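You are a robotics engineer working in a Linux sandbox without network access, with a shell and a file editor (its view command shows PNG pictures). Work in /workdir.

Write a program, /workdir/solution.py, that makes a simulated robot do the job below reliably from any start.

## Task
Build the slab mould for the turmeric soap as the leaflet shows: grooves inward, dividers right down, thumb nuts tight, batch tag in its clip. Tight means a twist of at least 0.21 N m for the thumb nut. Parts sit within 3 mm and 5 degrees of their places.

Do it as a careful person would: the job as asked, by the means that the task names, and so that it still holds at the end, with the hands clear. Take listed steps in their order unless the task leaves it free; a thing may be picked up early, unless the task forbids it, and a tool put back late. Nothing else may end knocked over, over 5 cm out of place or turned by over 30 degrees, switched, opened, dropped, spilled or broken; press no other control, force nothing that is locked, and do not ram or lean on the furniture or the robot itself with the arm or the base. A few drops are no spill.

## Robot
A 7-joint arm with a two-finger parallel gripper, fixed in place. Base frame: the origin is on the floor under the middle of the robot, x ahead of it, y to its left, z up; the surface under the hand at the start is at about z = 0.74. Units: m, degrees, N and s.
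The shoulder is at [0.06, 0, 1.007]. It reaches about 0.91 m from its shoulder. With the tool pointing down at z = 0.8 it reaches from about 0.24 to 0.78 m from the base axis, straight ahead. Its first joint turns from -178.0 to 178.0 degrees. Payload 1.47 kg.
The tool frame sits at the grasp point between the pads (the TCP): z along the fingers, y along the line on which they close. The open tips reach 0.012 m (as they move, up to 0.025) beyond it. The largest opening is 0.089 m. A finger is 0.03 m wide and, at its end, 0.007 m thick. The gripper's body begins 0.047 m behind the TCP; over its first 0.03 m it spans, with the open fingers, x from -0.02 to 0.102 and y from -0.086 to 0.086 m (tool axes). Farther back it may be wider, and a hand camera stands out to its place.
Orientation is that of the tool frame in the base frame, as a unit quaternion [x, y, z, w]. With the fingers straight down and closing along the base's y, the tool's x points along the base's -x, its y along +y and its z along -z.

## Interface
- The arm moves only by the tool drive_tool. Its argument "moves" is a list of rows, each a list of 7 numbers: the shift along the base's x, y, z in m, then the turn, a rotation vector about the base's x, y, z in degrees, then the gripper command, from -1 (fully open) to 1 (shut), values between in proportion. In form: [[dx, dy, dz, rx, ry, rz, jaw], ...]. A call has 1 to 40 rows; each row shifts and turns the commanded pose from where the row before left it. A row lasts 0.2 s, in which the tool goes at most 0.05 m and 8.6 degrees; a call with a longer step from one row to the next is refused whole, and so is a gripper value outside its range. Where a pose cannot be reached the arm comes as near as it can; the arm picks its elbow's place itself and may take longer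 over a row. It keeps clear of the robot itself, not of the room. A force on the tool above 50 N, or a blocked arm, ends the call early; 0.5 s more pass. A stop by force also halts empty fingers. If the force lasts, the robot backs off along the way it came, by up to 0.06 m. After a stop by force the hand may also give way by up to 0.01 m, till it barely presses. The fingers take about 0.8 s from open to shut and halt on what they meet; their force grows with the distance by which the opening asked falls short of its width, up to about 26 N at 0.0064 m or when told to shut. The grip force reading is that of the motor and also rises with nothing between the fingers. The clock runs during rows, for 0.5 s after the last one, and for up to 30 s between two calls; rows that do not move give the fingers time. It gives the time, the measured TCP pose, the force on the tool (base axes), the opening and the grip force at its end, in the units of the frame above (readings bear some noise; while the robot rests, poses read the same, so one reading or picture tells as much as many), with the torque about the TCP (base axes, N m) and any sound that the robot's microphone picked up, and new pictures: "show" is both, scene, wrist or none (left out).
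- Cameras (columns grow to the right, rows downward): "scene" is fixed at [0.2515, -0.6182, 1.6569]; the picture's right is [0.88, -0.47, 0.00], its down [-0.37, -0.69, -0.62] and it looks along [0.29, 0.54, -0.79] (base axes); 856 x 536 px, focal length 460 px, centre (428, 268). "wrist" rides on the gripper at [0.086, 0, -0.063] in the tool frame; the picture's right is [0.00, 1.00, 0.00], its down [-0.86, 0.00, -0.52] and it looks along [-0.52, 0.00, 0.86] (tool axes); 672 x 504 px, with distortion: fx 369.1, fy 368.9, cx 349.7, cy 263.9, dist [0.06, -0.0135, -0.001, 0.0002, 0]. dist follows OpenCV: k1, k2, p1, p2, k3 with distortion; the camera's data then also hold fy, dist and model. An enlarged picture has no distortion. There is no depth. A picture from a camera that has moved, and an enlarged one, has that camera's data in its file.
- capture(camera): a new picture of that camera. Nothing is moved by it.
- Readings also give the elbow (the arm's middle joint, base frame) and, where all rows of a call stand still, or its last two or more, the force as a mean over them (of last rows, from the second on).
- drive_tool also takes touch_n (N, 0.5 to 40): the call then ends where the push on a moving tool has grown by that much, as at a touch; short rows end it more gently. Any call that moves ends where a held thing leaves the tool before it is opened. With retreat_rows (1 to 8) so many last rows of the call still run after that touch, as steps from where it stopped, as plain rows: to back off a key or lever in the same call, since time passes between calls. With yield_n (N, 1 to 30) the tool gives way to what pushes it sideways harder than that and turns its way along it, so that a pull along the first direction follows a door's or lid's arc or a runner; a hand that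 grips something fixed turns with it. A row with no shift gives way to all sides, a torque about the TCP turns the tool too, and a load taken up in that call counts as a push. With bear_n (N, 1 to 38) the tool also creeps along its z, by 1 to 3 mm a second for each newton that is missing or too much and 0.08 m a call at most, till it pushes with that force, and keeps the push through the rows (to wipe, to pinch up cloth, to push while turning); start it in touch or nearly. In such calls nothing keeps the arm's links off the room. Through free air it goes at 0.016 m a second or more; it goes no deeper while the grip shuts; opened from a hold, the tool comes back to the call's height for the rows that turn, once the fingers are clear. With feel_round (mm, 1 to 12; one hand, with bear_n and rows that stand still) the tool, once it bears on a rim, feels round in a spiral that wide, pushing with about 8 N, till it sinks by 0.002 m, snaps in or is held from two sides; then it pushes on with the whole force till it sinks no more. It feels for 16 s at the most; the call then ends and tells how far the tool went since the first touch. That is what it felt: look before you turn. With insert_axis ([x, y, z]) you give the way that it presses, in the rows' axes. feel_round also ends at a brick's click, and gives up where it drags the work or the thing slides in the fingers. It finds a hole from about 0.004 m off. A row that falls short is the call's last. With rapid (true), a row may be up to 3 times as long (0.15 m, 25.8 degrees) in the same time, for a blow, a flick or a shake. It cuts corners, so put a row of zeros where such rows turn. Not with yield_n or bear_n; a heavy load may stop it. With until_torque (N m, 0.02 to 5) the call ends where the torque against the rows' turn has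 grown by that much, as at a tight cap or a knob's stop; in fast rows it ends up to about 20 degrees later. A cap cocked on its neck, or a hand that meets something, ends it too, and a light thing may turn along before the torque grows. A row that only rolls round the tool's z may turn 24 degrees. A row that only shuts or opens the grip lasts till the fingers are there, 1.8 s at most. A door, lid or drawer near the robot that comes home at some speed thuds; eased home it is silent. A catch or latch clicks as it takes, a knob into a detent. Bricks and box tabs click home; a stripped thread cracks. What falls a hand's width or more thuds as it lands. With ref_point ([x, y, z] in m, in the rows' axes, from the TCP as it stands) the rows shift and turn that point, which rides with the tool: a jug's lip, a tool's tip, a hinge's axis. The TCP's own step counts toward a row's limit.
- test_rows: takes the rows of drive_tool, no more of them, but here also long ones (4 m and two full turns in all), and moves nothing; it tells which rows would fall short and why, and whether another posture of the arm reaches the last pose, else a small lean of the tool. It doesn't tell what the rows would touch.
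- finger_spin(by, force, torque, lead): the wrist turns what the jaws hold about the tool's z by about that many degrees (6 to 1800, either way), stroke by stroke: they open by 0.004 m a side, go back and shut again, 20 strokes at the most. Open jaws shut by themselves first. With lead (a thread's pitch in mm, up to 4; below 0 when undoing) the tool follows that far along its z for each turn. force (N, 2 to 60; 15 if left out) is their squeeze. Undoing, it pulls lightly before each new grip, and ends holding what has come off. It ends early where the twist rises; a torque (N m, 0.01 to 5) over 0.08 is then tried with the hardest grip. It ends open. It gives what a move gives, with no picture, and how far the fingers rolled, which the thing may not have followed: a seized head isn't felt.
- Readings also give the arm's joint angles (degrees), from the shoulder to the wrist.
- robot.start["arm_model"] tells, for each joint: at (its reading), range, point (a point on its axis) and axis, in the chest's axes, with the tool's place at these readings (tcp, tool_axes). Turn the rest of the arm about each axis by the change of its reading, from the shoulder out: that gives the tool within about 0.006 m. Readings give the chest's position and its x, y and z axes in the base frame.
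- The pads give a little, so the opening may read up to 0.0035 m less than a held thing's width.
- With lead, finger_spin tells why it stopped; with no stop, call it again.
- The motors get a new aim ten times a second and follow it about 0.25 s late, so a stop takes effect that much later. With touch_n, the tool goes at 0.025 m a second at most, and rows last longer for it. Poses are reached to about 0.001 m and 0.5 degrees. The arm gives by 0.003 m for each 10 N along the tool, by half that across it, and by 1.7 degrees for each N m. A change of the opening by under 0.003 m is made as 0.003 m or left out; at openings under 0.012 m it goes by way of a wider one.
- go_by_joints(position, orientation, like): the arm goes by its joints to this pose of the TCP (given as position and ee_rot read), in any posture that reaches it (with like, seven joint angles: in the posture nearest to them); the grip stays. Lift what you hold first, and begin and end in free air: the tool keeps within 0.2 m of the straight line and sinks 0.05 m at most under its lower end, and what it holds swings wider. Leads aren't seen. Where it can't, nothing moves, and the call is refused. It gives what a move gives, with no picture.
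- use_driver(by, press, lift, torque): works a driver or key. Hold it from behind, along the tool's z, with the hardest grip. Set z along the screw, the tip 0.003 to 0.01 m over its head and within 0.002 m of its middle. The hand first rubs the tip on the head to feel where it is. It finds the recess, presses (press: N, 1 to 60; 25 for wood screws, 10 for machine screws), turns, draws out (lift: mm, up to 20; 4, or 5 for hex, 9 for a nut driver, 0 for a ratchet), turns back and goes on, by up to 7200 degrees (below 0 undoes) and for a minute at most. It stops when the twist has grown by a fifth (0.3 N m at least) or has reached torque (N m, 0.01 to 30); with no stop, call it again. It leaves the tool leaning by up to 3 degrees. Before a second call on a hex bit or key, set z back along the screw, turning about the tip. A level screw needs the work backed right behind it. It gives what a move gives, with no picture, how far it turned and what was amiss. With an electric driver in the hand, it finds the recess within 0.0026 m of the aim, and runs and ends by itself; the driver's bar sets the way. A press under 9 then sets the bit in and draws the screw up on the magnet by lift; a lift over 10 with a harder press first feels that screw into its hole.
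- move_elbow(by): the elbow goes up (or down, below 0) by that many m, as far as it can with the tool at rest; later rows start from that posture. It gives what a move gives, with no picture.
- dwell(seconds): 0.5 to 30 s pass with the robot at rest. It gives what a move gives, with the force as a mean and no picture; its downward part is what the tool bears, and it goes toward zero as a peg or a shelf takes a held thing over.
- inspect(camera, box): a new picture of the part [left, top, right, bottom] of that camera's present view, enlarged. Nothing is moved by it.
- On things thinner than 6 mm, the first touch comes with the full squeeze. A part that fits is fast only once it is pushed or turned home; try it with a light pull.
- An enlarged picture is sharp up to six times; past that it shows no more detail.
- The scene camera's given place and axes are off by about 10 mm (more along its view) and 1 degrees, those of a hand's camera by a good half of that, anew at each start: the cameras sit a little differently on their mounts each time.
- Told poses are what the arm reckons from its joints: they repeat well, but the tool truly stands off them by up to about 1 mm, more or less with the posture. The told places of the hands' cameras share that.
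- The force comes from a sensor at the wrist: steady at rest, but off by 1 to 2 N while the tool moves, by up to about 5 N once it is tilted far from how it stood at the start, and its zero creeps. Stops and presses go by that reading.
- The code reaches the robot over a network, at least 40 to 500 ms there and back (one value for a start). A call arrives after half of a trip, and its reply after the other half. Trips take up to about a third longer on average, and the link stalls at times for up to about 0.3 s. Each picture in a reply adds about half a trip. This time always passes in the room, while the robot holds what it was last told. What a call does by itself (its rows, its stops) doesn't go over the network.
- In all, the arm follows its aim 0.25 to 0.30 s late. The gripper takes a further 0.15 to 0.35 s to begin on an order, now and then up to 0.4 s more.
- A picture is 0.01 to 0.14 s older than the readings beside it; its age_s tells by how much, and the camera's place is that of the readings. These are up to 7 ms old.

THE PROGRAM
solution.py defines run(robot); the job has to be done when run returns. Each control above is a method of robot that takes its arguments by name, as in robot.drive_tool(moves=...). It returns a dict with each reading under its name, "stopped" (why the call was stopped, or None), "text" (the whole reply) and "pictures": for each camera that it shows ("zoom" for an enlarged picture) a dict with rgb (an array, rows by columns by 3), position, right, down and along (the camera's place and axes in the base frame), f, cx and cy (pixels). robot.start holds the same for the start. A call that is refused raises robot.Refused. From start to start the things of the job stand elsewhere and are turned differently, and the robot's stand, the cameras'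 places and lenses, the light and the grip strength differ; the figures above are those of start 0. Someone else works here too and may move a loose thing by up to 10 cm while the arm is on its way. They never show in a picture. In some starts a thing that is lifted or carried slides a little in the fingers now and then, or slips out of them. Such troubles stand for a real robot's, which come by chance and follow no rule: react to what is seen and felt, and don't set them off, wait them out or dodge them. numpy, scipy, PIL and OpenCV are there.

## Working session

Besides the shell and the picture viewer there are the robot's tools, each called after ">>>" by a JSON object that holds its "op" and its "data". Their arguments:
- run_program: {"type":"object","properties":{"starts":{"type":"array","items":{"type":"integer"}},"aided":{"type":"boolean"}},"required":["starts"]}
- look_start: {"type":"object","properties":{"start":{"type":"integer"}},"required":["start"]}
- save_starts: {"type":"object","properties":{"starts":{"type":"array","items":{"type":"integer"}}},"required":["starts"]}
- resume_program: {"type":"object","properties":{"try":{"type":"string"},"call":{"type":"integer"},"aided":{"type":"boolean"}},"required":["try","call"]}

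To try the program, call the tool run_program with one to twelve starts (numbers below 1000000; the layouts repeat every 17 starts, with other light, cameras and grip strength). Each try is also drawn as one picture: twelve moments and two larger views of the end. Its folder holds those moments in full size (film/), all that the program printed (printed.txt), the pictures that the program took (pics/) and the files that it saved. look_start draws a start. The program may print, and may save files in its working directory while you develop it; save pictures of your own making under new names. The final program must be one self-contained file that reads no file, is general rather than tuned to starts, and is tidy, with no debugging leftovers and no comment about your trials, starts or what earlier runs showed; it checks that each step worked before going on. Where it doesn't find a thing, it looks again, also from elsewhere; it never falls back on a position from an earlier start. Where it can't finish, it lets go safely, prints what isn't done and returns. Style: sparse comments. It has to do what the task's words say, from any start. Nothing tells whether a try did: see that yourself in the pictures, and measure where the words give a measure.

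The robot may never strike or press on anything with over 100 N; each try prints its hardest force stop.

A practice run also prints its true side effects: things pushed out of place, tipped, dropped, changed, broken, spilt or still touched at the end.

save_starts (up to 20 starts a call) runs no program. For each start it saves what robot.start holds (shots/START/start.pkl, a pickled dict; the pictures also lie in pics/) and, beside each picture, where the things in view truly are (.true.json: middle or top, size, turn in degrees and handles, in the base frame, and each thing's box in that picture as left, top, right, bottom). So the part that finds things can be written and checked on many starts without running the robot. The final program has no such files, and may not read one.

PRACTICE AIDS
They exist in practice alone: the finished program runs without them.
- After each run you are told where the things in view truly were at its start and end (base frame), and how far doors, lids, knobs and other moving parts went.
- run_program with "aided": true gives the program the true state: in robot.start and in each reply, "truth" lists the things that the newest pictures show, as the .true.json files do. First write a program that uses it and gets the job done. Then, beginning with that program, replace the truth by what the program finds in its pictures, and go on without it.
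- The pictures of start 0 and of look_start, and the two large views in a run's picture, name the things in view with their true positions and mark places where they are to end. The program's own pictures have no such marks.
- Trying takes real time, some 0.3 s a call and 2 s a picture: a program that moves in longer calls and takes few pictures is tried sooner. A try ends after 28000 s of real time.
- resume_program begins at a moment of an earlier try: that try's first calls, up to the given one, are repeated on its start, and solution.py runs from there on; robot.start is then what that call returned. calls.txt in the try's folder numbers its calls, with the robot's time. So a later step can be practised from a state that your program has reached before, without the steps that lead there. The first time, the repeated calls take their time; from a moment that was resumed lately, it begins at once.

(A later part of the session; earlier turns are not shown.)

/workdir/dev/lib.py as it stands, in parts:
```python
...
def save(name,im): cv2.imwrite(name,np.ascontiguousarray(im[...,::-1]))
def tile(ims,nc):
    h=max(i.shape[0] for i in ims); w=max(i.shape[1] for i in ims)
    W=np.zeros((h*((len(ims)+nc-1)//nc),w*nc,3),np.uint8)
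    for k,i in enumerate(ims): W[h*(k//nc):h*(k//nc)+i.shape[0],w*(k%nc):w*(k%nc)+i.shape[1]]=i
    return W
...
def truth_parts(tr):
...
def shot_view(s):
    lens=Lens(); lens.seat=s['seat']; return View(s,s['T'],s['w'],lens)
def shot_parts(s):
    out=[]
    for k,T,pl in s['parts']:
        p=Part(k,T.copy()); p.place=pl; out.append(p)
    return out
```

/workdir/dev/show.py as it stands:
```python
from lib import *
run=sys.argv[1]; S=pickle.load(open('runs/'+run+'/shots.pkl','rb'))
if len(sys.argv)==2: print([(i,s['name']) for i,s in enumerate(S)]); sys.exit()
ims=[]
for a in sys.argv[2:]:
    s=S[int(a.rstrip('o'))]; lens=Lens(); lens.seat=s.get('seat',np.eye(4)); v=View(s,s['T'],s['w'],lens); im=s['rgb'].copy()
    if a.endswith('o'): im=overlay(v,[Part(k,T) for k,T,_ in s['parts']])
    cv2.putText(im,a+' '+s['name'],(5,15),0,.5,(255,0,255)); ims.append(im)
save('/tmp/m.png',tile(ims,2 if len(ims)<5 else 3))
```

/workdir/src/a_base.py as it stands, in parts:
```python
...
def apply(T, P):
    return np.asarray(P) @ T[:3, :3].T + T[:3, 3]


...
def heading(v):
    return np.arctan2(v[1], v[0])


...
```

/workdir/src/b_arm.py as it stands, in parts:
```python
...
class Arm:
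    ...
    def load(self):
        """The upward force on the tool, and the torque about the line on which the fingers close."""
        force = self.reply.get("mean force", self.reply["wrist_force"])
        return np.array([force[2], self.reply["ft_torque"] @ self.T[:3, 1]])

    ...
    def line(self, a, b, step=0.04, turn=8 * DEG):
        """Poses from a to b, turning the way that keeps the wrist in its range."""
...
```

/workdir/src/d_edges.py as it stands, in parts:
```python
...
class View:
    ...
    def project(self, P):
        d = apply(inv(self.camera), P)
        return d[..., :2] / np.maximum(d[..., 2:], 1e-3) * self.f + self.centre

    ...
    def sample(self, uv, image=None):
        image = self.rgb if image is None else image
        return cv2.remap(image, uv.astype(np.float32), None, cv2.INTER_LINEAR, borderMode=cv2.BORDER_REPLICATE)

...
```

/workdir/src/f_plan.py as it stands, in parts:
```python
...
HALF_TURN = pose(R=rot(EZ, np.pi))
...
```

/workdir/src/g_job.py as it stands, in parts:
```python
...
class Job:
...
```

```bash
cd /workdir && cat dev/job1.py dev/job2.py
```

```text
# ---------------------------------------------------------------- the job
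import pickle, sys, traceback
np.set_printoptions(precision=2, suppress=True, linewidth=170)
LOG = open('log.txt', 'w')
def log(*a): print(*a, file=LOG, flush=True)
def mm(T): return untwist(T) * [1e3, 1e3, 1e3, 57.3, 57.3, 57.3]
HALF_TURN = pose(R=rot(EZ, np.pi))
ACROSS = rot(EZ, np.pi / 2)
PLACES = {
    "long wall": [pose([0, -0.0884, 0.025]), pose([0, 0.0884, 0.025], rot(EZ, np.pi))],
    "short wall": [pose([0.114, 0, 0.025], ACROSS), pose([-0.114, 0, 0.025], ACROSS.T)],
    "long divider": [pose([0, y * MM, 0.025]) for y in (27, -27)],
    "cross divider": [pose([x * MM, 0, 0.025], ACROSS) for x in CROSSINGS],
    "clamp bar": [pose([x * MM, 0, 0.056], ACROSS) for x in (-134, 134)],
    "thumb nut": [pose(p + 0.0705 * EZ) for p in STUDS],
    "batch tag": [pose([0, -0.1105, 0.041])],
}
ENTRY = {"long wall": .073, "short wall": .05, "long divider": .05, "cross divider": .05, "clamp bar": .023, "thumb nut": .011, "batch tag": .014}
DEPTH = {"clamp bar": .009, "thumb nut": .011, "batch tag": .02}
KIND = {'long mould wall': 'long wall', 'short mould wall': 'short wall', 'mould base': 'base'}

class Moved(Exception): pass
class Job:
    def __init__(self, robot):
        self.robot, self.arm, self.lens = robot, Arm(robot), Lens()
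        self.parts, self.shots = [], []

    def truth(self, tr):
        for t in tr or []:
            k = KIND.get(t['name'], t['name'])
            if k not in SHAPES: continue
            c = np.array(t['centre'], float); yaw = t['yaw'] * DEG
            if k == 'base': c[2] = 0.76
            if k == 'clamp bar': yaw += np.pi / 2
            if k == 'short wall': yaw += 0
            yield Part(k, pose(c, rot(EZ, yaw)))

    def look(self, name=''):
        reply = self.robot.inspect(camera="wrist", box=[0, 0, 672, 504])
        self.tr = reply.get('truth')
        view = View(reply["pictures"]["zoom"], self.arm.T, self.arm.opening, self.lens)
        self.shots.append(dict(reply["pictures"]["zoom"], name=name, T=self.arm.T, w=self.arm.opening, truth=self.tr, seat=self.lens.seat, j=self.arm.reply['joint angles'],
                               parts=[(p.kind, p.T.copy(), p.place) for p in self.parts]))
        for p in self.truth(self.tr):
            if p.kind == 'thumb nut' and sum(q.kind == p.kind for q in self.parts) < 4 and not any(q.kind == p.kind and np.linalg.norm(q.p - p.p) < 0.02 for q in self.parts): self.parts.append(p)
        return view

    def note(self, what):
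        a = self.arm
        log('  %-8s %3.0f' % (what, a.reply['time_s']), 'e', mm(inv(a.aim) @ a.T).round(1), 'F', np.array(a.reply.get('mean force', a.force)) @ a.T[:3, :3], 'M', np.array(a.reply['ft_torque']) @ a.T[:3, :3], 'w%.1f' % (a.opening * 1e3), (a.reply['stopped'] or '')[:34])

    @property
    def mould(self):
        return [self.base] + [p for p in self.parts if p.place is not None]

    def over(self, eye, yaw, lean=0.0):
        return pose(apply(self.base.T, eye), hand(heading(self.base.T[:3, 1]) + yaw, lean)) @ pose(-CAMERA[:3, 3])

    def calibrate(self):
        arm = self.arm
        arm.jaw = jaw_for(0.005)
        arm.move(shifted(arm.aim, [0, 0, 1.1 - arm.aim[2, 3]])); arm.unwind(); arm.elbow_up()
        self.parts = list(self.truth(self.robot.start['truth']))
        base = self.base = [p for p in self.parts if p.kind == 'base'][0]
        views = []
        for eye, yaw, lean in (((0.11, -0.04, 0.22), -110, 0), ((0.1, 0.03, 0.25), -20, 10), ((0, 0, 0.3), 0, 25), ((-0.1, 0.03, 0.25), 20, 10), ((-0.11, -0.04, 0.22), 110, 0)):
            arm.move(self.over(eye, yaw * DEG, lean * DEG), rest=3)
            views.append(self.look('cal'))
        T0 = base.T.copy()
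        for _ in range(2): refine([base], views, self.parts, [5, 5, 3, .1, .1, 2], self.lens, (16, 12, 10, 8, 6, 4, 3))
        q = refine([base], views, self.parts, [5, 5, 3, .1, .1, 2], self.lens)
        log('cal', np.round(q, 2), 'seat', mm(self.lens.seat), 'base', mm(inv(T0) @ base.T), len(self.parts))
        for v in views:
            b = Part('base', base.T.copy()); refine([b], [v], [], [5, 5, 3, 0, 0, 2]); log('    ', mm(inv(base.T) @ b.T))

    def clearance(self, T, opening, part):
        return min(gap(T, hand_boxes(opening), p.T, p.shape.hull) for p in self.parts if p is not part)

    def plan(self, part, places):
        arm, half = self.arm, part.shape.half
        depth = DEPTH.get(part.kind, 0.028)
        best = None
        nut = part.kind == 'thumb nut'
        for flip in np.radians(range(0, 360, 45 if nut else 180)):
            for pitch in np.radians([0] if nut else [0, 10, -10, 20, -20, 30, -30, 40, -40]):
                R = hand(flip, pitch)
                tip = np.array([0, 0, half[2] - depth]) + R[:, 2] * [1, 0, 0] * depth / 2
                G = pose(tip - R[:, 2] * tip_reach(2 * half[1]), R)
                if nut and self.clearance(part.T @ G, .04, part) < .003: continue
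                for i, place in places:
                    for turn in [np.eye(4)] + [HALF_TURN] * ('wall' not in part.kind and 'tag' not in part.kind):
                        if nut: turn = pose(R=rot(EZ, np.pi / 2 - flip))
                        poses = [part.T @ G, self.base.T @ place @ turn @ G]
                        poses += [shifted(T, 0.1 * EZ) for T in poses]
                        if all(arm.reaches(T) for T in poses):
                            cost = abs(pitch) * 4 + max(abs(arm.swivel(T)) for T in poses) + 0.01 * i
                            if best is None or cost < best[0]: best = cost, G, i, turn, pitch
        if best is None: raise Trouble('out of reach')
        log(' plan place', best[2], 'pitch %.0f' % np.degrees(best[4]), 'cost %.2f' % best[0])
        return best[1:4]

    def travel(self, T, z):
        arm = self.arm
        up = shifted(arm.aim, max(0, z - arm.aim[2, 3]) * EZ)
        over = shifted(T, max(0, z - T[2, 3]) * EZ)
        arm.move(up, over, T, rest=3)
        e = mm(inv(arm.aim) @ arm.T)
        if np.abs(e[:3]).max() > 1.8 or np.abs(e[3:]).max() > .7:
            self.note('resync'); arm.aim = arm.T; arm.move(T, rest=3)

    def settle(self, T):
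        arm = self.arm
        for n in range(2):
            e = untwist(inv(arm.T) @ T)
            if abs(e[0]) < 0.0004 and abs(e[1]) + .1 * abs(e[5]) < 0.0004: break
            arm.drive([arm.aim @ twist(e * [1, 1, 0, 0, 0, 1] * .8)] * 3)
        log('  settled', n, mm(inv(T) @ arm.T))

    def fetch(self, part, G):
        arm = self.arm
        width = 2 * part.shape.half[1]
        arm.jaw = jaw_for(width + (0.006 if part.kind == 'clamp bar' else 0.012))
        self.travel(shifted(part.T @ G, 0.075 * EZ), 0.9); arm.elbow_up()
        view = self.look('pre ' + part.kind); T0 = part.T.copy()
        same = [p for p in self.truth(self.tr) if p.kind == part.kind]
        if not any(norm(p.p - part.p) < .004 for p in same):
            log('MOVED?', [(t['centre'], t['yaw'], t['tilt']) for t in self.tr if KIND.get(t['name'], t['name']) == part.kind])
            new = [p for p in same if not any(q.kind == p.kind and norm(q.p - p.p) < .006 for q in self.parts)]
            if new:
                part.T = new[0].T; raise Moved()
        nut = part.kind == 'thumb nut'
        for _ in range(2):
            if nut: search([part], [view], self.parts, {0: .004, 1: .004})
            else: search([part], [view], self.parts, {1: .004, 5: .03}); search([part], [view], self.parts, {0: .004})
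        q = refine([part], [view], self.parts, [4, 4, .3, 0, 0, 0 if nut else 2])
        log(' pre', np.round(q, 2), mm(inv(T0) @ part.T))
        arm.move(shifted(part.T @ G, 0.035 * EZ)); arm.move(part.T @ G, step=.01, touch_n=6)
        arm.grip(0); self.note('gripped')
        part.T = part.T @ twist(untwist(inv(part.T) @ arm.T @ inv(G)) * [0, 1, 0, 1, 0, 1])
        G = inv(part.T) @ arm.T
        arm.move(shifted(arm.aim, .03 * EZ), step=.01, rest=2); self.note('lifted')
        return G

    def target(self, part, place):
        goal = self.base.T @ place
        if part.kind not in ('short wall', 'long divider', 'cross divider'): return goal
        ends = np.array([[-1, 0, 0], [1, 0, 0]]) * part.shape.half
        walls = [p for p in self.mould if 'wall' in p.kind and abs(p.place[:3, 0] @ place[:3, 0]) < .5]
        moved = []
        for end in apply(place, ends):
            wall = min(walls, key=lambda w: np.linalg.norm(w.place[:3, 3] - end))
            moved.append(apply(inv(goal) @ wall.T @ inv(wall.place), end))
        a, b = moved
        log(' target', (a - ends[0]) * 1e3, (b - ends[1]) * 1e3)
        return goal @ pose((a + b) / 2 * [1, 1, 0], rot(EZ, heading(b - a)))

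    def wrench(self):
        r, R = self.arm.reply, self.arm.T[:3, :3]
        return np.r_[np.array(r.get('mean force', r['wrist_force'])), np.array(r['ft_torque']) @ R]

    def fit_in(self, part, G, place):
        arm, entry = self.arm, ENTRY[part.kind]
        nut = part.kind == 'thumb nut'
        self.travel(shifted(self.base.T @ place @ G, (entry + .016) * EZ), 0.865 + part.shape.half[2] + G[2, 3]); self.note('hover')
        view = self.look('hover ' + part.kind)
        part.T = arm.T @ inv(G)
        if arm.opening < 2 * part.shape.half[1] - .003 - .004 * nut:
            log('DROP', [(t['centre'], t['yaw'], t['tilt']) for t in self.tr if KIND.get(t['name'], t['name']) == part.kind]); raise Trouble('drop')
        search([part], [view], self.parts, {0: .004})
        q = refine([part], [view], self.parts, [2, .5, .5, .1, .3, 0 if nut else .3])
        kept, part.T = part.T, arm.T @ inv(G)
        for _ in range(2):
            search([part], [view], self.parts, {2: .012, 4: .1}); search([part], [view], self.parts, {0: .008, 2: .005}); search([part], [view], self.parts, {1: .0015, 5: .01})
        q1 = refine([part], [view], self.parts, [3, .5, 3, .1, 2, 0 if nut else .3])
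        log(' in hand %.2f' % q[0], mm(G @ inv(arm.T) @ kept).round(1), '%.2f' % q1[0], mm(G @ inv(arm.T) @ part.T).round(1), 'SLIP' if q1[0] > q[0] + .12 else '')
        if q1[0] < q[0] + .12: part.T = kept
        G = inv(part.T) @ arm.T
        T0 = self.base.T.copy()
        search(self.mould, [view], self.parts, {0: .003, 1: .003})
        q = refine(self.mould, [view], self.parts, [2, 2, .7, .05, .05, .5])
        log(' mould', np.round(q, 2), mm(inv(T0) @ self.base.T))
        goal = self.target(part, place)
        T = goal @ G
        arm.move(shifted(T, (entry + .008) * EZ), step=.003, rest=3); self.settle(shifted(T, (entry + .008) * EZ))
        arm.drive([arm.aim] * 4); free = self.wrench()
        if nut: return self.screw(part, T, place)
        along, across = goal[:3, 0], goal[:3, 1]
        stop = arm.move(shifted(arm.aim, -.012 * EZ), step=.002, rest=4, touch_n=12)
        for radius in (.0012, .0018, .0024, 0):
            load = self.wrench() - free; log('  entry', load, 'z %.1f' % ((arm.T[2, 3] - T[2, 3] - entry) * 1e3), (stop or '')[:30])
            if not stop and load[2] < .8 and abs(load[4]) < .08 or not radius or part.kind == 'batch tag': break
            a = np.arange(1, 9) * np.pi / 4
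            offs = [radius * (np.sin(t) * across + (1 - np.cos(2 * t)) / 2 * np.sign(np.pi - t) * .7 * along) - .0002 * (k + 1) * EZ for k, t in enumerate(a)]
            path = [shifted(arm.aim, o) for o in offs]
            stop = arm.drive(path + [path[-1]] * 4)
        else:
            pass
        for attempt in range(3):
            arm.move(shifted(arm.aim, (T[2, 3] - .007 - arm.aim[2, 3]) * EZ), step=.005, touch_n=35 if part.kind == 'batch tag' else 10); self.note('insert')
            left = arm.T[2, 3] - T[2, 3]; log('   left %.1f' % (left * 1e3))
            if left < .0015 or part.kind == 'batch tag': break
            arm.drive([shifted(arm.aim, d * across) for d in (.001, .001, -.001, -.001, 0, 0)])
        else:
            self.look('stuck'); log('STUCK')
            if left > .012: raise Trouble('stuck')
        arm.move(shifted(arm.aim, (arm.T[2, 3] - arm.aim[2, 3]) * EZ))
        arm.grip(2 * part.shape.half[1] + .01)
        part.T = goal; part.place = place
        self.overview()

    def screw(self, part, T, place):
        arm = self.arm
        arm.move(shifted(T, .004 * EZ), step=.002, touch_n=4); self.note('on stud'); log('   left %.1f' % ((arm.T[2, 3] - T[2, 3]) * 1e3))
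        for k in range(8):
            r = arm.reply = self.robot.finger_spin(by=1800, lead=1.0, torque=0.3)
            log('  spin', 'left %.1f' % ((arm.T[2, 3] - T[2, 3]) * 1e3), mm(inv(T) @ arm.T), r['joint angles'][6], repr(r['text'][r['text'].find('chest axes'):][-420:]), r['stopped'], [k for k in r if k not in self.robot.start])
            if r['stopped']: break
        arm.aim = arm.T
        self.look('spun')
        arm.grip(.045)
        part.T = self.base.T @ place; part.place = place
        self.overview()

    def overview(self):
        arm = self.arm
        arm.move(shifted(arm.aim, .07 * EZ)); arm.jaw = jaw_for(.005)
        self.travel(self.over((0, -0.01, 0.29), 0, 22 * DEG), .93)
        view = self.look('overview'); T0 = self.base.T.copy()
        search(self.mould, [view], self.parts, {0: .003, 1: .003})
        q = refine(self.mould, [view], self.parts, [2, 2, .7, .05, .05, .5]); log(' over', np.round(q, 2), mm(inv(T0) @ self.base.T))
        out = ''
        for p in self.mould:
            q = refine([p], [view], self.parts, [1, 1, 0, 0, 0, 0 if p.kind == 'thumb nut' else .4])
            if p is not self.base: out += ' %s%s(%.1f,%.1f,%.1f|%.2f)' % (p.kind[0], p.kind.split()[1][0], *mm(inv(self.base.T @ p.place) @ p.T)[[0, 1, 5]], q[0])
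        log('  ', out[-100:])

    def build(self, kinds):
        for kind in kinds:
            places = list(enumerate(PLACES[kind]))
            while places:
                loose = [p for p in self.parts if p.kind == kind and p.place is None]
                part = min(loose, key=lambda p: np.linalg.norm(p.p - self.base.p))
                log('#', kind, part.p * 1e3)
                G, i, turn = self.plan(part, places)
                try: G = self.fetch(part, G)
                except Moved: continue
                self.fit_in(part, G, PLACES[kind][i] @ turn)
                places = [p for p in places if p[0] != i]

def run(robot):
    job = Job(robot)
    try:
        job.calibrate()
        job.build(list(PLACES))
    except Exception:
        log(traceback.format_exc())
    pickle.dump(job.shots, open('shots.pkl', 'wb'))


# ---------------------------------------------------------------- the job
import pickle, sys, traceback
np.set_printoptions(precision=2, suppress=True, linewidth=170)
LOG = open('log.txt', 'w')
def log(*a): print(*a, file=LOG, flush=True)
def mm(T): return untwist(T) * [1e3, 1e3, 1e3, 57.3, 57.3, 57.3]
HALF_TURN = pose(R=rot(EZ, np.pi))
ACROSS = rot(EZ, np.pi / 2)
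PLACES = {
    "long wall": [pose([0, -0.0884, 0.025]), pose([0, 0.0884, 0.025], rot(EZ, np.pi))],
    "short wall": [pose([0.114, 0, 0.025], ACROSS), pose([-0.114, 0, 0.025], ACROSS.T)],
< truncated lines 273-279 >
...mp bar": .023, "thumb nut": .011, "batch tag": .014}
DEPTH = {"clamp bar": .009, "thumb nut": .011, "batch tag": .02}
KIND = {'long mould wall': 'long wall', 'short mould wall': 'short wall', 'mould base': 'base'}

class Moved(Exception): pass
class Dropped(Exception): pass
class Job:
    def __init__(self, robot):
        self.robot, self.arm, self.lens = robot, Arm(robot), Lens()
        self.parts, self.shots, self.moves = [], [], 0

    def truth(self, tr):
        for t in tr or []:
            k = KIND.get(t['name'], t['name'])
            if k not in SHAPES: continue
            c = np.array(t['centre'], float); yaw = t['yaw'] * DEG
            if k == 'base': c[2] = 0.76
            if k == 'clamp bar': yaw += np.pi / 2
            if k == 'short wall': yaw += 0
            yield Part(k, pose(c, rot(EZ, yaw)))

    def look(self, name=''):
        reply = self.robot.inspect(camera="wrist", box=[0, 0, 672, 504])
        self.tr = reply.get('truth')
        view = View(reply["pictures"]["zoom"], self.arm.T, self.arm.opening, self.lens)
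        self.shots.append(dict(reply["pictures"]["zoom"], name=name, T=self.arm.T, w=self.arm.opening, truth=self.tr, seat=self.lens.seat, j=self.arm.reply['joint angles'],
                               parts=[(p.kind, p.T.copy(), p.place) for p in self.parts]))
        for p in self.truth(self.tr):
            if p.p[2] < .8 and name in ('cal', 'survey') and not any(q.kind == p.kind and np.linalg.norm(q.p - p.p) < 0.02 for q in self.parts): self.parts.append(p)
        return view

    def note(self, what):
        a = self.arm
        log('  %-8s %3.0f' % (what, a.reply['time_s']), 'e', mm(inv(a.aim) @ a.T).round(1), 'F', np.array(a.reply.get('mean force', a.force)) @ a.T[:3, :3], 'M', np.array(a.reply['ft_torque']) @ a.T[:3, :3], 'w%.1f' % (a.opening * 1e3), (a.reply['stopped'] or '')[:34])

    @property
    def mould(self):
        return [self.base] + [p for p in self.parts if p.place is not None]

    def over(self, eye, yaw, lean=0.0):
        return pose(apply(self.base.T, eye), hand(heading(self.base.T[:3, 1]) + yaw, lean)) @ pose(-CAMERA[:3, 3])

    def calibrate(self):
        arm = self.arm
        arm.jaw = jaw_for(0.005)
        arm.move(shifted(arm.aim, [0, 0, 1.1 - arm.aim[2, 3]])); arm.unwind(); arm.elbow_up()
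        self.parts = list(self.truth(self.robot.start['truth']))
        base = self.base = [p for p in self.parts if p.kind == 'base'][0]
        views = []
        for eye, yaw, lean in (((0.11, -0.04, 0.22), -110, 0), ((0.1, 0.03, 0.25), -20, 10), ((0, 0, 0.3), 0, 25), ((-0.1, 0.03, 0.25), 20, 10), ((-0.11, -0.04, 0.22), 110, 0)):
            arm.move(self.over(eye, yaw * DEG, lean * DEG), rest=3)
            views.append(self.look('cal'))
        arm.move(self.over((.3, -.05, .33), 0, 25 * DEG), rest=3); self.look('survey')
        T0 = base.T.copy()
        for _ in range(2): refine([base], views, self.parts, [5, 5, 3, .1, .1, 2], self.lens, (16, 12, 10, 8, 6, 4, 3))
        q = refine([base], views, self.parts, [5, 5, 3, .1, .1, 2], self.lens)
        log('cal', np.round(q, 2), 'seat', mm(self.lens.seat), 'base', mm(inv(T0) @ base.T), len(self.parts))
        for v in views:
            b = Part('base', base.T.copy()); refine([b], [v], [], [5, 5, 3, 0, 0, 2]); log('    ', mm(inv(base.T) @ b.T))

    def clearance(self, T, opening, part):
        return min(gap(T, hand_boxes(opening), p.T, p.shape.hull) for p in self.parts if p is not part)

    def plan(self, part, places):
        arm, half = self.arm, part.shape.half
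        depth = DEPTH.get(part.kind, 0.028)
        best = None
        nut = part.kind == 'thumb nut'
        for flip in np.radians(range(0, 360, 45 if nut else 180)):
            for pitch in np.radians([0] if nut else [0, 10, -10, 20, -20, 30, -30, 40, -40]):
                R = hand(flip, pitch)
                tip = np.array([0, 0, half[2] - depth]) + R[:, 2] * [1, 0, 0] * depth / 2
                G = pose(tip - R[:, 2] * tip_reach(2 * half[1]), R)
                if nut and self.clearance(part.T @ G, .04, part) < .003: continue
                for i, place in places:
                    for turn in [np.eye(4)] + [HALF_TURN] * ('wall' not in part.kind and 'tag' not in part.kind):
                        if nut: turn = pose(R=rot(EZ, np.pi / 2 - flip))
                        poses = [part.T @ G, self.base.T @ place @ turn @ G]
                        poses += [shifted(T, 0.1 * EZ) for T in poses]
                        if all(arm.reaches(T) for T in poses):
                            cost = abs(pitch) * 4 + max(abs(arm.swivel(T)) for T in poses) + 0.01 * i
                            if best is None or cost < best[0]: best = cost, G, i, turn, pitch
        if best is None: raise Trouble('out of reach')
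        log(' plan place', best[2], 'pitch %.0f' % np.degrees(best[4]), 'cost %.2f' % best[0])
        return best[1:4]

    def travel(self, T, z):
        arm = self.arm
        up = shifted(arm.aim, max(0, z - arm.aim[2, 3]) * EZ)
        over = shifted(T, max(0, z - T[2, 3]) * EZ)
        t0 = arm.reply['time_s']; p0 = arm.T[:3, 3]
        stop = arm.move(up, over, T, rest=3)
        if stop: log('  STOP', stop[:60], 'dt %.1f' % (arm.reply['time_s'] - t0), 'moved', (arm.T[:3, 3] - p0) * 1e3)
        if stop and 'held' in stop: raise Dropped()
        e = mm(inv(arm.aim) @ arm.T)
        if np.abs(e[:3]).max() > 1.8 or np.abs(e[3:]).max() > .7:
            self.note('resync'); arm.aim = arm.T; arm.move(T, rest=3)

    def settle(self, T):
        arm = self.arm
        for n in range(2):
            e = untwist(inv(arm.T) @ T)
            if abs(e[0]) < 0.0004 and abs(e[1]) + .1 * abs(e[5]) < 0.0004: break
            arm.drive([arm.aim @ twist(e * [1, 1, 0, 0, 0, 1] * .8)] * 3)
        log('  settled', n, mm(inv(T) @ arm.T))

    def fetch(self, part, G):
        arm = self.arm
        width = 2 * part.shape.half[1]
        arm.jaw = jaw_for(width + (0.006 if part.kind == 'clamp bar' else 0.012))
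        self.travel(shifted(part.T @ G, 0.075 * EZ), 0.9); arm.elbow_up()
        view = self.look('pre ' + part.kind); T0 = part.T.copy()
        same = [p for p in self.truth(self.tr) if p.kind == part.kind]
        if not any(norm(p.p - part.p) < .004 for p in same):
            log('MOVED?', [(t['centre'], t['yaw'], t['tilt']) for t in self.tr if KIND.get(t['name'], t['name']) == part.kind])
            new = [p for p in same if not any(q.kind == p.kind and norm(q.p - p.p) < .006 for q in self.parts)]
            if new:
                part.T = new[0].T; raise Moved()
        nut = part.kind == 'thumb nut'
        for _ in range(2):
            if nut: search([part], [view], self.parts, {0: .004, 1: .004})
            else: search([part], [view], self.parts, {1: .004, 5: .03}); search([part], [view], self.parts, {0: .004})
        q = refine([part], [view], self.parts, [4, 4, .3, 0, 0, 0 if nut else 2])
        log(' pre', np.round(q, 2), mm(inv(T0) @ part.T))
        arm.move(shifted(part.T @ G, 0.035 * EZ)); arm.move(part.T @ G, step=.01, touch_n=6)
        arm.grip(0); self.note('gripped')
        part.T = part.T @ twist(untwist(inv(part.T) @ arm.T @ inv(G)) * [0, 1, 0, 1, 0, 1])
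        G = inv(part.T) @ arm.T
        if abs(arm.opening - width) > .004:
            log('EMPTY GRIP'); arm.grip(width + .012); arm.move(shifted(arm.aim, .07 * EZ)); raise Moved()
        stop = arm.move(shifted(arm.aim, .03 * EZ), step=.01, rest=2, touch_n=12); self.note('lifted')
        if stop and 'held' in stop: log('  STOP at lift', (arm.T[2, 3] - (part.T @ G)[2, 3]) * 1e3); raise Dropped()
        return G

    def target(self, part, place):
        goal = self.base.T @ place
        if part.kind not in ('short wall', 'long divider', 'cross divider') or sum('wall' in p.kind for p in self.mould) < (2 if 'wall' in part.kind else 4): return goal
        ends = np.array([[-1, 0, 0], [1, 0, 0]]) * part.shape.half
        walls = [p for p in self.mould if 'wall' in p.kind and abs(p.place[:3, 0] @ place[:3, 0]) < .5]
        moved = []
        for end in apply(place, ends):
            wall = min(walls, key=lambda w: np.linalg.norm(w.place[:3, 3] - end))
            moved.append(apply(inv(goal) @ wall.T @ inv(wall.place), end))
        a, b = moved
        log(' target', (a - ends[0]) * 1e3, (b - ends[1]) * 1e3)
        return goal @ pose((a + b) / 2 * [1, 1, 0], rot(EZ, heading(b - a)))

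    def wrench(self):
        r, R = self.arm.reply, self.arm.T[:3, :3]
        return np.r_[np.array(r.get('mean force', r['wrist_force'])), np.array(r['ft_torque']) @ R]

    def fit_in(self, part, G, place):
        arm, entry = self.arm, ENTRY[part.kind]
        nut = part.kind == 'thumb nut'
        self.travel(shifted(self.base.T @ place @ G, (entry + .016) * EZ), 0.865 + part.shape.half[2] + G[2, 3]); self.note('hover')
        view = self.look('hover ' + part.kind)
        part.T = arm.T @ inv(G)
        if arm.opening < 2 * part.shape.half[1] - .003 - .004 * nut:
            log('DROP', [(t['centre'], t['yaw'], t['tilt']) for t in self.tr if KIND.get(t['name'], t['name']) == part.kind]); raise Dropped()
        search([part], [view], self.parts, {0: .004})
        q = refine([part], [view], self.parts, [2, .5, .5, .1, .3, 0 if nut else .3])
        kept, part.T = part.T, arm.T @ inv(G)
        for _ in range(2):
            search([part], [view], self.parts, {2: .012, 4: .1}); search([part], [view], self.parts, {0: .008, 2: .005}); search([part], [view], self.parts, {1: .0015, 5: .01})
        q1 = refine([part], [view], self.parts, [3, .5, 3, .1, 2, 0 if nut else .3])
        log(' in hand %.2f' % q[0], mm(G @ inv(arm.T) @ kept).round(1), '%.2f' % q1[0], mm(G @ inv(arm.T) @ part.T).round(1), 'SLIP' if q1[0] > q[0] + .12 else '')
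        if q1[0] < q[0] + .12: part.T = kept
        G = inv(part.T) @ arm.T
        T0 = self.base.T.copy()
        search(self.mould, [view], self.parts, {0: .003, 1: .003})
        q = refine(self.mould, [view], self.parts, [2, 2, .7, .05, .05, .5])
        log(' mould', np.round(q, 2), mm(inv(T0) @ self.base.T))
        goal = self.target(part, place)
        T = goal @ G
        arm.move(shifted(T, (entry + .008) * EZ), step=.003, rest=3); self.settle(shifted(T, (entry + .008) * EZ))
        arm.drive([arm.aim] * 4); free = self.wrench()
        if nut: return self.screw(part, T, place)
        along, across = goal[:3, 0], goal[:3, 1]
        stop = arm.move(shifted(arm.aim, -.012 * EZ), step=.002, rest=4, touch_n=12)
        for radius in (.0012, .0018, .0024, 0):
            load = self.wrench() - free; log('  entry', load, 'z %.1f' % ((arm.T[2, 3] - T[2, 3] - entry) * 1e3), (stop or '')[:30])
            if not stop and load[2] < .8 and abs(load[4]) < .08 or not radius or part.kind == 'batch tag': break
            a = np.arange(1, 9) * np.pi / 4
            offs = [radius * (np.sin(t) * across + (1 - np.cos(2 * t)) / 2 * np.sign(np.pi - t) * .7 * along) - .0002 * (k + 1) * EZ for k, t in enumerate(a)]
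            path = [shifted(arm.aim, o) for o in offs]
            stop = arm.drive(path + [path[-1]] * 4)
        else:
            pass
        for attempt in range(3):
            arm.move(shifted(arm.aim, (T[2, 3] - .007 - arm.aim[2, 3]) * EZ), step=.005, touch_n=35 if part.kind == 'batch tag' else 10); self.note('insert')
            left = arm.T[2, 3] - T[2, 3]; log('   left %.1f' % (left * 1e3))
            if left < .0015 or part.kind == 'batch tag': break
            arm.drive([shifted(arm.aim, d * across) for d in (.001, .001, -.001, -.001, 0, 0)])
        else:
            self.look('stuck'); log('STUCK')
            if left > .012: raise Trouble('stuck')
        arm.move(shifted(arm.aim, (arm.T[2, 3] - arm.aim[2, 3]) * EZ))
        arm.grip(2 * part.shape.half[1] + .01)
        part.T = goal; part.place = place
        self.overview()

    def screw(self, part, T, place):
        arm = self.arm
        arm.move(shifted(T, .004 * EZ), step=.002, touch_n=4); self.note('on stud'); log('   left %.1f' % ((arm.T[2, 3] - T[2, 3]) * 1e3))
        for k in range(1):
            r = arm.reply = self.robot.finger_spin(by=360, lead=1.5, torque=0.3)
            log('  spin', 'left %.1f' % ((arm.T[2, 3] - T[2, 3]) * 1e3), mm(inv(T) @ arm.T), r['joint angles'][6], repr(r['text'][r['text'].find('chest axes'):][-420:]), r['stopped'], [k for k in r if k not in self.robot.start])
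            if r['stopped']: break
        arm.aim = arm.T
        self.look('spun')
        arm.grip(.045)
        part.T = self.base.T @ place; part.place = place
        self.overview()

    def overview(self):
        arm = self.arm
        arm.move(shifted(arm.aim, .07 * EZ)); arm.jaw = jaw_for(.005)
        self.travel(self.over((0, -0.01, 0.29), 0, 22 * DEG), .93)
        view = self.look('overview'); T0 = self.base.T.copy()
        search(self.mould, [view], self.parts, {0: .003, 1: .003})
        q = refine(self.mould, [view], self.parts, [2, 2, .7, .05, .05, .5]); log(' over', np.round(q, 2), mm(inv(T0) @ self.base.T))
        out = ''
        for p in self.mould:
            q = refine([p], [view], self.parts, [1, 1, 0, 0, 0, 0 if p.kind == 'thumb nut' else .4])
            if p is not self.base: out += ' %s%s(%.1f,%.1f,%.1f|%.2f)' % (p.kind[0], p.kind.split()[1][0], *mm(inv(self.base.T @ p.place) @ p.T)[[0, 1, 5]], q[0])
        log('  ', out[-100:])

    def build(self, kinds):
        for kind in kinds:
            places = list(enumerate(PLACES[kind]))
            while places:
                loose = [p for p in self.parts if p.kind == kind and p.place is None]
                if not loose: break
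                part = min(loose, key=lambda p: np.linalg.norm(p.p - self.base.p))
                log('#', kind, part.p * 1e3)
                try:
                    G, i, turn = self.plan(part, places)
                    G = self.fetch(part, G)
                    self.fit_in(part, G, PLACES[kind][i] @ turn)
                except Moved:
                    self.moves += 1
                    if self.moves > 4: self.parts.remove(part)
                    continue
                except Dropped:
                    a = self.arm; a.aim = a.T; at = a.T[:3, 3]
                    a.move(shifted(a.aim, .08 * EZ), rest=3); self.look('dropped')
                    log('DROPPED', kind, 'hand', at * 1e3, [(t['centre'], t['yaw'], t['tilt']) for t in self.tr if KIND.get(t['name'], t['name']) == part.kind])
                    self.parts.remove(part); continue
                except Trouble as e:
                    log('TROUBLE', e)
                    if 'reach' not in str(e): raise
                    self.parts.remove(part); continue
                places = [p for p in places if p[0] != i]

def run(robot):
    job = Job(robot)
    try:
        job.calibrate()
        job.build(list(PLACES))
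    except Exception:
        log(traceback.format_exc())
    pickle.dump(job.shots, open('shots.pkl', 'wb'))
```

View /workdir/start0/pics/000_scene.png

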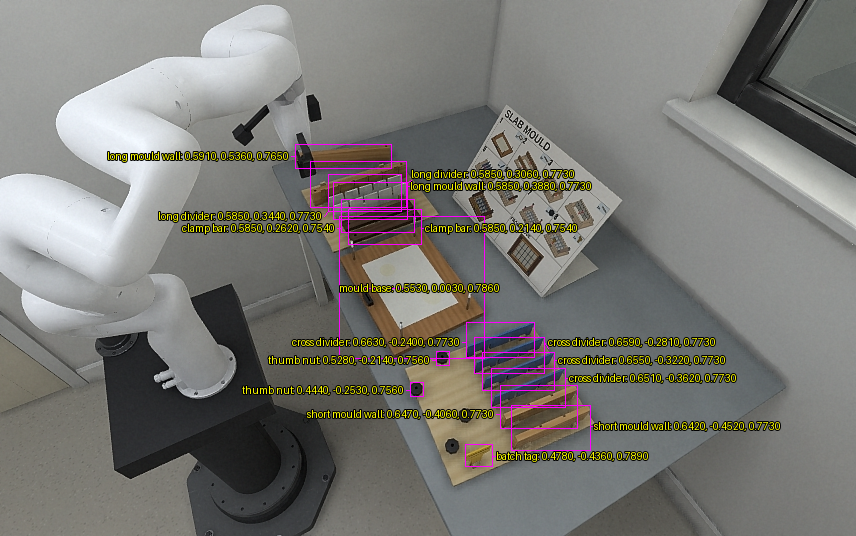

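```bash
cd /workdir && python - <<'E'
import pickle, numpy as np
L=pickle.load(open('dev/layouts.pkl','rb'))
print(type(L), len(L))
l=L[0] if not isinstance(L,dict) else list(L.values())[0]
print(type(l))
for t in (l if isinstance(l,list) else l.values()): print(t)
E
```

```text
<class 'dict'> 17
<class 'list'>
{'name': 'batch tag', 'centre': [0.478, -0.436, 0.789], 'yaw': -6.0, 'tilt': 0.0, 'size': [0.05, 0.003, 0.082]}
{'name': 'clamp bar', 'centre': [0.585, 0.262, 0.754], 'yaw': -90.0, 'tilt': 0.0, 'size': [0.034, 0.208, 0.012]}
{'name': 'clamp bar', 'centre': [0.585, 0.214, 0.754], 'yaw': -90.0, 'tilt': 0.0, 'size': [0.034, 0.208, 0.012]}
{'name': 'cross divider', 'centre': [0.663, -0.24, 0.773], 'yaw': -6.0, 'tilt': 0.0, 'size': [0.165, 0.004, 0.05]}
{'name': 'cross divider', 'centre': [0.659, -0.281, 0.773], 'yaw': -6.0, 'tilt': 0.0, 'size': [0.165, 0.004, 0.05]}
{'name': 'cross divider', 'centre': [0.655, -0.322, 0.773], 'yaw': -6.0, 'tilt': 0.0, 'size': [0.165, 0.004, 0.05]}
{'name': 'cross divider', 'centre': [0.651, -0.362, 0.773], 'yaw': -6.0, 'tilt': 0.0, 'size': [0.165, 0.004, 0.05]}
{'name': 'long divider', 'centre': [0.585, 0.344, 0.773], 'yaw': 0.0, 'tilt': 0.0, 'size': [0.223, 0.004, 0.05]}
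{'name': 'long divider', 'centre': [0.585, 0.306, 0.773], 'yaw': 0.0, 'tilt': 0.0, 'size': [0.223, 0.004, 0.05]}
{'name': 'long mould wall', 'centre': [0.591, 0.536, 0.765], 'yaw': -17.0, 'tilt': 0.0, 'size': [0.292, 0.018, 0.05]}
{'name': 'long mould wall', 'centre': [0.585, 0.388, 0.773], 'yaw': 180.0, 'tilt': 0.0, 'size': [0.292, 0.018, 0.05]}
{'name': 'mould base', 'centre': [0.553, 0.003, 0.786], 'yaw': -89.0, 'tilt': 0.0, 'size': [0.32, 0.24, 0.093]}
{'name': 'short mould wall', 'centre': [0.647, -0.406, 0.773], 'yaw': -6.0, 'tilt': 0.0, 'size': [0.165, 0.012, 0.05]}
{'name': 'short mould wall', 'centre': [0.642, -0.452, 0.773], 'yaw': -6.0, 'tilt': 0.0, 'size': [0.165, 0.012, 0.05]}
{'name': 'thumb nut', 'centre': [0.528, -0.214, 0.756], 'yaw': -118.0, 'tilt': 0.0, 'size': [0.028, 0.028, 0.017]}
{'name': 'thumb nut', 'centre': [0.444, -0.253, 0.756], 'yaw': -143.0, 'tilt': 0.0, 'size': [0.028, 0.028, 0.017]}
```

```bash
cd /workdir && cat > dev/lay.py <<'E'
from lib import *
L=pickle.load(open('dev/layouts.pkl','rb'))
for k,l in L.items():
    ps=truth_parts(l); b=[p for p in ps if p.kind=='base'][0]
    if b.T[:2,1]@b.T[:2,3]<0: b.T=b.T@HALF_TURN
    s='%2d base(%.0f,%.0f,%.0f)'%(k,b.p[0]*1e3,b.p[1]*1e3,np.degrees(heading(b.T[:3,1])))
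    for kind in ('long wall','clamp bar','batch tag','thumb nut'):
        for p in ps:
            if p.kind==kind:
                T=inv(b.T)@p.T
                s+=' %s(%.0f,%.0f,%.0f%s%s)'%(kind[0],T[0,3]*1e3,T[1,3]*1e3,p.p[2]*1e3-740,'' if 'nut' in kind else ' y%.0f'%np.degrees(heading(T[:3,0])),' t%.0f'%p.tilt if p.tilt else '')
    print(s)
E
python dev/lay.py; python - <<'E'
import json
d=json.load(open('/workdir/shots/0/pics/000_scene.true.json')) if __import__('os').path.exists('/workdir/shots/0/pics/000_scene.true.json') else None
print(d and set(t['name'] for t in (d if isinstance(d,list) else d['things'])))
E
ls shots | head -30
```

```text
 0 base(553,3,1) l(-532,47,25 y72) l(-384,39,33 y-91) c(-258,37,14 y89) c(-210,36,14 y89) b(438,-83,49 y83) t(217,-29,16) t(254,-113,16)
 1 base(511,102,0) l(-455,-32,33 y-84) l(-405,-27,33 y-84) c(-279,-14,14 y96) c(-232,-9,14 y96) b(421,-137,49 y83) t(214,-80,16) t(220,-148,16)
 2 base(554,-2,3) l(-524,19,30 y66 t4) l(-230,-152,33 y-3) c(-278,-10,14 y88) c(-230,-12,14 y88) b(438,-134,49 y89) t(225,-100,16) t(250,-196,11 t47)
 3 base(609,105,1) l(-470,-59,33 y-111) l(-393,-10,33 y-98) c(-269,-28,14 y82) c(-221,-35,14 y82) b(413,-123,49 y89) t(201,-90,16) t(225,-161,16)
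 4 base(578,-3,-3) l(-465,-38,33 y-87) l(-529,0,9 y-89 t90) c(-289,-29,14 y93) c(-241,-27,14 y93) b(434,-74,49 y91) t(230,-27,16) t(274,-91,16)
 5 base(477,13,-3) l(-507,102,25 y-82) l(-375,-12,33 y-87) c(-249,-5,14 y93) c(-201,-3,14 y93) b(456,-55,49 y92) t(241,-33,16) t(289,-91,16)
 6 base(512,164,2) l(-423,38,33 y-92) l(-373,36,33 y-92) c(-247,32,14 y88) c(-199,30,14 y88) b(428,-107,49 y88) t(204,-51,16) t(253,-145,16)
 7 base(403,351,43) l(-524,43,25 y-76) l(-375,-12,33 y-88) c(-249,-7,14 y92) c(-201,-6,14 y92) b(442,-101,49 y89) t(230,-66,16) t(281,-83,16)
 8 base(616,6,-2) l(-431,-46,33 y-88) l(-524,-14,25 y73) c(-255,-40,14 y92) c(-207,-38,14 y92) b(444,-123,49 y89) t(231,-90,16) t(283,-136,16)
 9 base(572,-50,2) l(-437,28,33 y-92) l(-387,27,33 y-92) c(-260,-41,14 y-101) c(-541,46,6 y-77) b(441,-95,49 y89) t(229,-62,16) t(236,-182,8)
10 base(460,109,-3) l(-524,20,29 y-112 t3) l(-380,5,33 y-87) c(-254,12,14 y93) c(-206,14,14 y93) b(470,-33,49 y102) t(256,-48,16) t(286,-93,16)
11 base(583,110,2) l(-506,51,9 y89 t90) l(-392,23,33 y-92) c(-267,18,14 y88) c(-219,18,14 y88) b(432,-103,49 y87) t(221,-61,16) t(236,-175,8)
12 base(547,59,3) l(-518,23,30 y-127 t3) l(-379,8,33 y-93) c(-253,1,14 y87) c(-205,-1,14 y87) b(453,-135,49 y86) t(223,-117,16) t(291,-138,16)
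13 base(492,157,3) l(-452,19,33 y-89) l(-402,20,33 y-89) c(-276,23,14 y91) c(-228,24,14 y91) b(443,-117,49 y90) t(228,-69,16) t(277,-110,16)
14 base(582,154,1) l(-460,18,33 y-91) l(-410,17,33 y-91) c(-284,15,14 y89) c(-236,14,14 y89) b(438,-96,49 y92) t(208,-122,16) t(251,-175,8)
15 base(523,161,-3) l(-402,-2,33 y-87) c(-277,5,14 y93) c(-229,7,14 y93) b(444,-67,49 y91) t(231,-41,16) t(255,-145,8) t(349,-23,16)
16 base(541,48,2) l(-509,37,9 y-97 t90) l(-399,13,33 y-97) c(-274,-3,14 y83) c(-226,-9,14 y83) b(422,-115,49 y89) t(210,-79,16) t(231,-180,8)
{'mould base', 'long mould wall', 'clamp bar', 'short mould wall', 'cross divider', 'thumb nut', 'batch tag', 'long divider'}
0
1
10
11
12
13
14
15
16
2
3
4
5
6
7
8
9
```

```bash
cd /workdir && python dev/show.py 013_start70 && python dev/show.py 013_start70 10 14 && grep -h -A8 "^# batch" runs/012_*/log.txt | grep -E "entry|left" | head -30
```

```text
[(0, 'search_base'), (1, 'search_base'), (2, 'search_base'), (3, 'begin'), (4, 'begin'), (5, 'begin'), (6, 'begin'), (7, 'begin'), (8, 'overview'), (9, 'survey'), (10, 'survey'), (11, 'survey'), (12, 'survey'), (13, 'survey'), (14, 'survey'), (15, 'survey'), (16, 'survey'), (17, 'survey'), (18, 'run')]
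```

View /tmp/m.png

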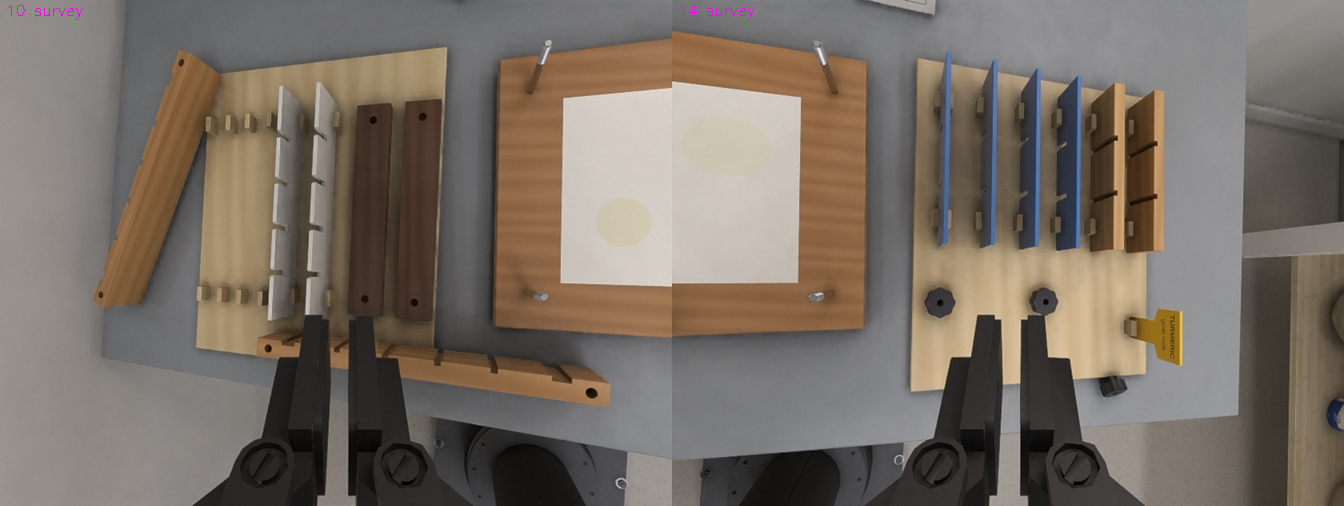

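```bash
cd /workdir
cat > dev/t14.py <<'E'
from lib import *
S=pickle.load(open('runs/013_start70/shots.pkl','rb'))
parts=shot_parts(S[18]); base=parts[0]
ims=[]
for kind,idx,k in (('long divider',10,0),('cross divider',14,0),('batch tag',15,0)):
    p=[q for q in parts if q.kind==kind][k]
    v=shot_view(S[idx])
    xs=np.arange(-.13,.13,.0004); ys=np.arange(-.05,.05,.0004) if kind!='long divider' else np.arange(-.05,.05,.0004)
    for dy in ((0,) if kind!='long divider' else (0,.09*np.sign((inv(p.T)@base.T)[1,3])*-1)):
        P=apply(p.T,np.stack([*np.meshgrid(xs,ys+dy),np.zeros((len(ys),len(xs)))],-1)); P[...,2]=.764
        im=np.clip(v.sample(v.project(P))*1.4,0,255).astype(np.uint8).copy()
        for x in range(-120,121,20): cv2.line(im,(int((x/1e3+.13)/.0004),0),(int((x/1e3+.13)/.0004),8),(255,0,0),1); cv2.putText(im,str(x),(int((x/1e3+.13)/.0004)-10,20),0,.35,(255,0,0))
        cv2.line(im,(0,125),(15,125),(255,0,0),1)
        ims.append(im)
save('/tmp/m.png',tile(ims,2))
E
python dev/t14.py; grep -h -A14 "^# batch" runs/012_*/log.txt | grep -E "entry|left|insert" | head -24
```

```text
  entry [ 0.2   0.02 -0.17 -0.01  0.01  0.  ] z -3.3 
  insert   624 e [-0.8 -1.7 -6.4 -0.  -0.1 -0.1] F [ -2.14   3.25 -12.81] M [-0.22 -0.06  0.01] w3.2 
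   left -0.6
  entry [ 0.19  0.12  0.15 -0.02  0.04  0.  ] z 3.4 stopped in row 8: the force on
  insert   626 e [-0.2 -8.  -0.  -0.1  0.1  0.1] F [ 0.04  1.01 -3.5 ] M [-0.09  0.07 -0.02] w2.9 stopped in row 5: the force on the
   left 17.4
  entry [ 0.23  1.51  1.61  0.05 -0.16 -0.01] z -2.8 
  insert   609 e [ 0.5 -1.9 -7.1 -0.2 -0.1 -0.3] F [ -3.27   2.5  -13.1 ] M [-0.26 -0.17  0.01] w3.0 
   left 0.1
  entry [ 0.05 -0.12  0.02 -0.02 -0.01 -0.  ] z -3.8 
  insert   607 e [-0.5 -3.  -6.6  0.3 -0.  -0.1] F [  1.5    4.12 -16.8 ] M [-0.34 -0.05 -0.06] w3.2 
   left -0.4
  entry [ 0.04  0.05 -0.26  0.    0.02 -0.  ] z -4.3 
  insert   581 e [ 0.1 -1.2 -7.7  0.1  0.1 -0. ] F [  1.55   4.   -14.6 ] M [-0.34 -0.02 -0.06] w3.2 
   left 0.7
  entry [ 0.07  0.07  0.    0.02 -0.03 -0.  ] z -4.2 
  insert   566 e [ 0.5 -2.5 -7.3 -0.1 -0.1  0.2] F [  1.21   2.09 -14.6 ] M [-0.37 -0.03 -0.03] w3.2 
   left 0.3
  entry [-1.32 -1.19 11.61 -0.09  0.   -0.01] z 1.5 stopped in row 9: the force on
  insert   538 e [ -2.6  -6.4 -11.6   0.3  -0.1   0.2] F [  0.63   3.54 -24.61] M [-0.08  0.09 -0.01] w2.9 
   left 4.6
  entry [-0.07 -0.11  0.43 -0.03 -0.03 -0.  ] z -3.9 
  insert   708 e [-0.1 -1.5 -6.5 -0.2 -0.1 -0.1] F [  2.09   4.42 -17.99] M [-0.49 -0.08  0.02] w3.0 
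   left -0.5
```

View /tmp/m.png

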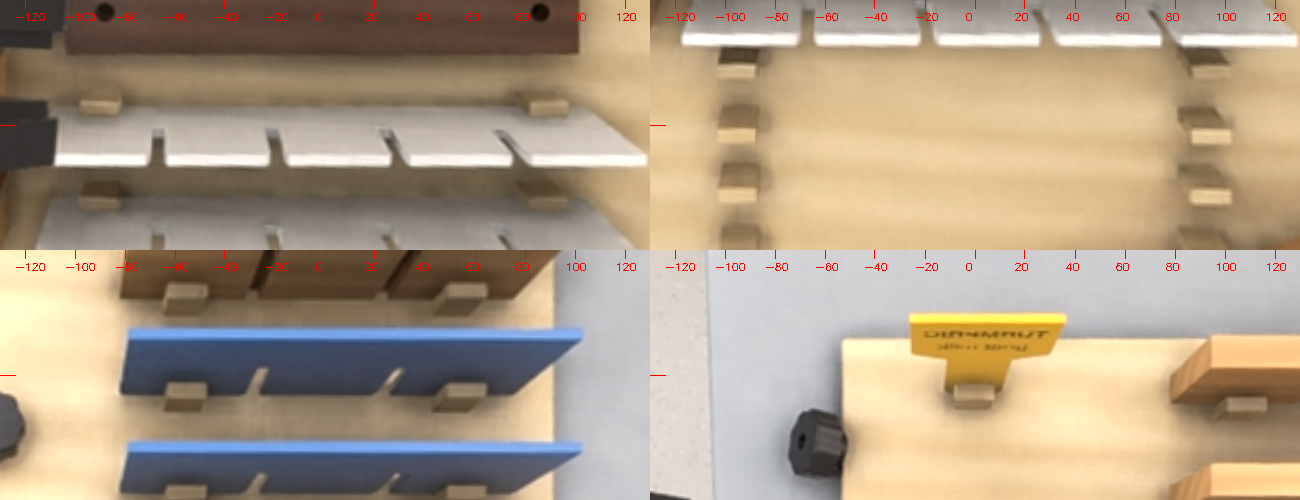

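```bash
cd /workdir && grep -h -E "spin|on stud|^   left" runs/011_*/log.txt | grep -B2 spin | cut -c1-520 | head -24
```

```text
  on stud  519 e [-0.9 -0.1 -0.1  0.1 -0.1  0. ] F [-0.22 -0.49  0.2 ] M [-0.09 -0.04 -0.01] w27.9 stopped in row 7: the force on the
   left 10.3
  spin left 8.3 [   0.63    0.89   -8.32   -1.01    0.46 -161.32] 175.4 'chest axes: [[1.0, 0.0, 0.0], [0.0, 1.0, 0.0], [0.0, 0.0, 1.0]]\nfingers rolled: 1100.0\nstrokes: 7' None ['mean force', 'fingers rolled', 'strokes']
  spin left 6.8 [   0.41    0.51   -6.82   -1.37   -0.69 -163.77] 175.6 'chest axes: [[1.0, 0.0, 0.0], [0.0, 1.0, 0.0], [0.0, 0.0, 1.0]]\nfingers rolled: 900.0\nstrokes: 6' None ['mean force', 'fingers rolled', 'strokes']
  spin left 6.3 [  0.51   0.4   -6.32  -0.29   0.67 -18.26] -30.9 'chest axes: [[1.0, 0.0, 0.0], [0.0, 1.0, 0.0], [0.0, 0.0, 1.0]]\nfingers rolled: 372.0\nstrokes: 5\nstopped: the twist at the wrist rose to the torque asked for' the twist at the wrist rose to the torque asked for ['mean force', 'fingers rolled', 'strokes']
--
  on stud  473 e [-0.5  1.  -0.1  0.1  0.1  0.3] F [-0.3  -0.01  0.1 ] M [-0.02 -0.05 -0.02] w27.9 stopped in row 7: the force on the
   left 9.9
  spin left 8.4 [ -0.49   0.14  -8.39   0.11   1.07 120.26] 159.5 'chest axes: [[1.0, 0.0, 0.0], [0.0, 1.0, 0.0], [0.0, 0.0, 1.0]]\nfingers rolled: 1020.0\nstrokes: 7' None ['mean force', 'fingers rolled', 'strokes']
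  spin left 5.5 [ -0.09   0.17  -5.49  -0.58   0.61 110.82] 150.1 'chest axes: [[1.0, 0.0, 0.0], [0.0, 1.0, 0.0], [0.0, 0.0, 1.0]]\nfingers rolled: 890.0\nstrokes: 6' None ['mean force', 'fingers rolled', 'strokes']
  spin left 4.1 [ -0.91   0.95  -4.1   -1.16  -0.27 -59.34] -17.7 'chest axes: [[1.0, 0.0, 0.0], [0.0, 1.0, 0.0], [0.0, 0.0, 1.0]]\nfingers rolled: 419.0\nstrokes: 5\nstopped: the twist at the wrist rose to the torque asked for' the twist at the wrist rose to the torque asked for ['mean force', 'fingers rolled', 'strokes']
```

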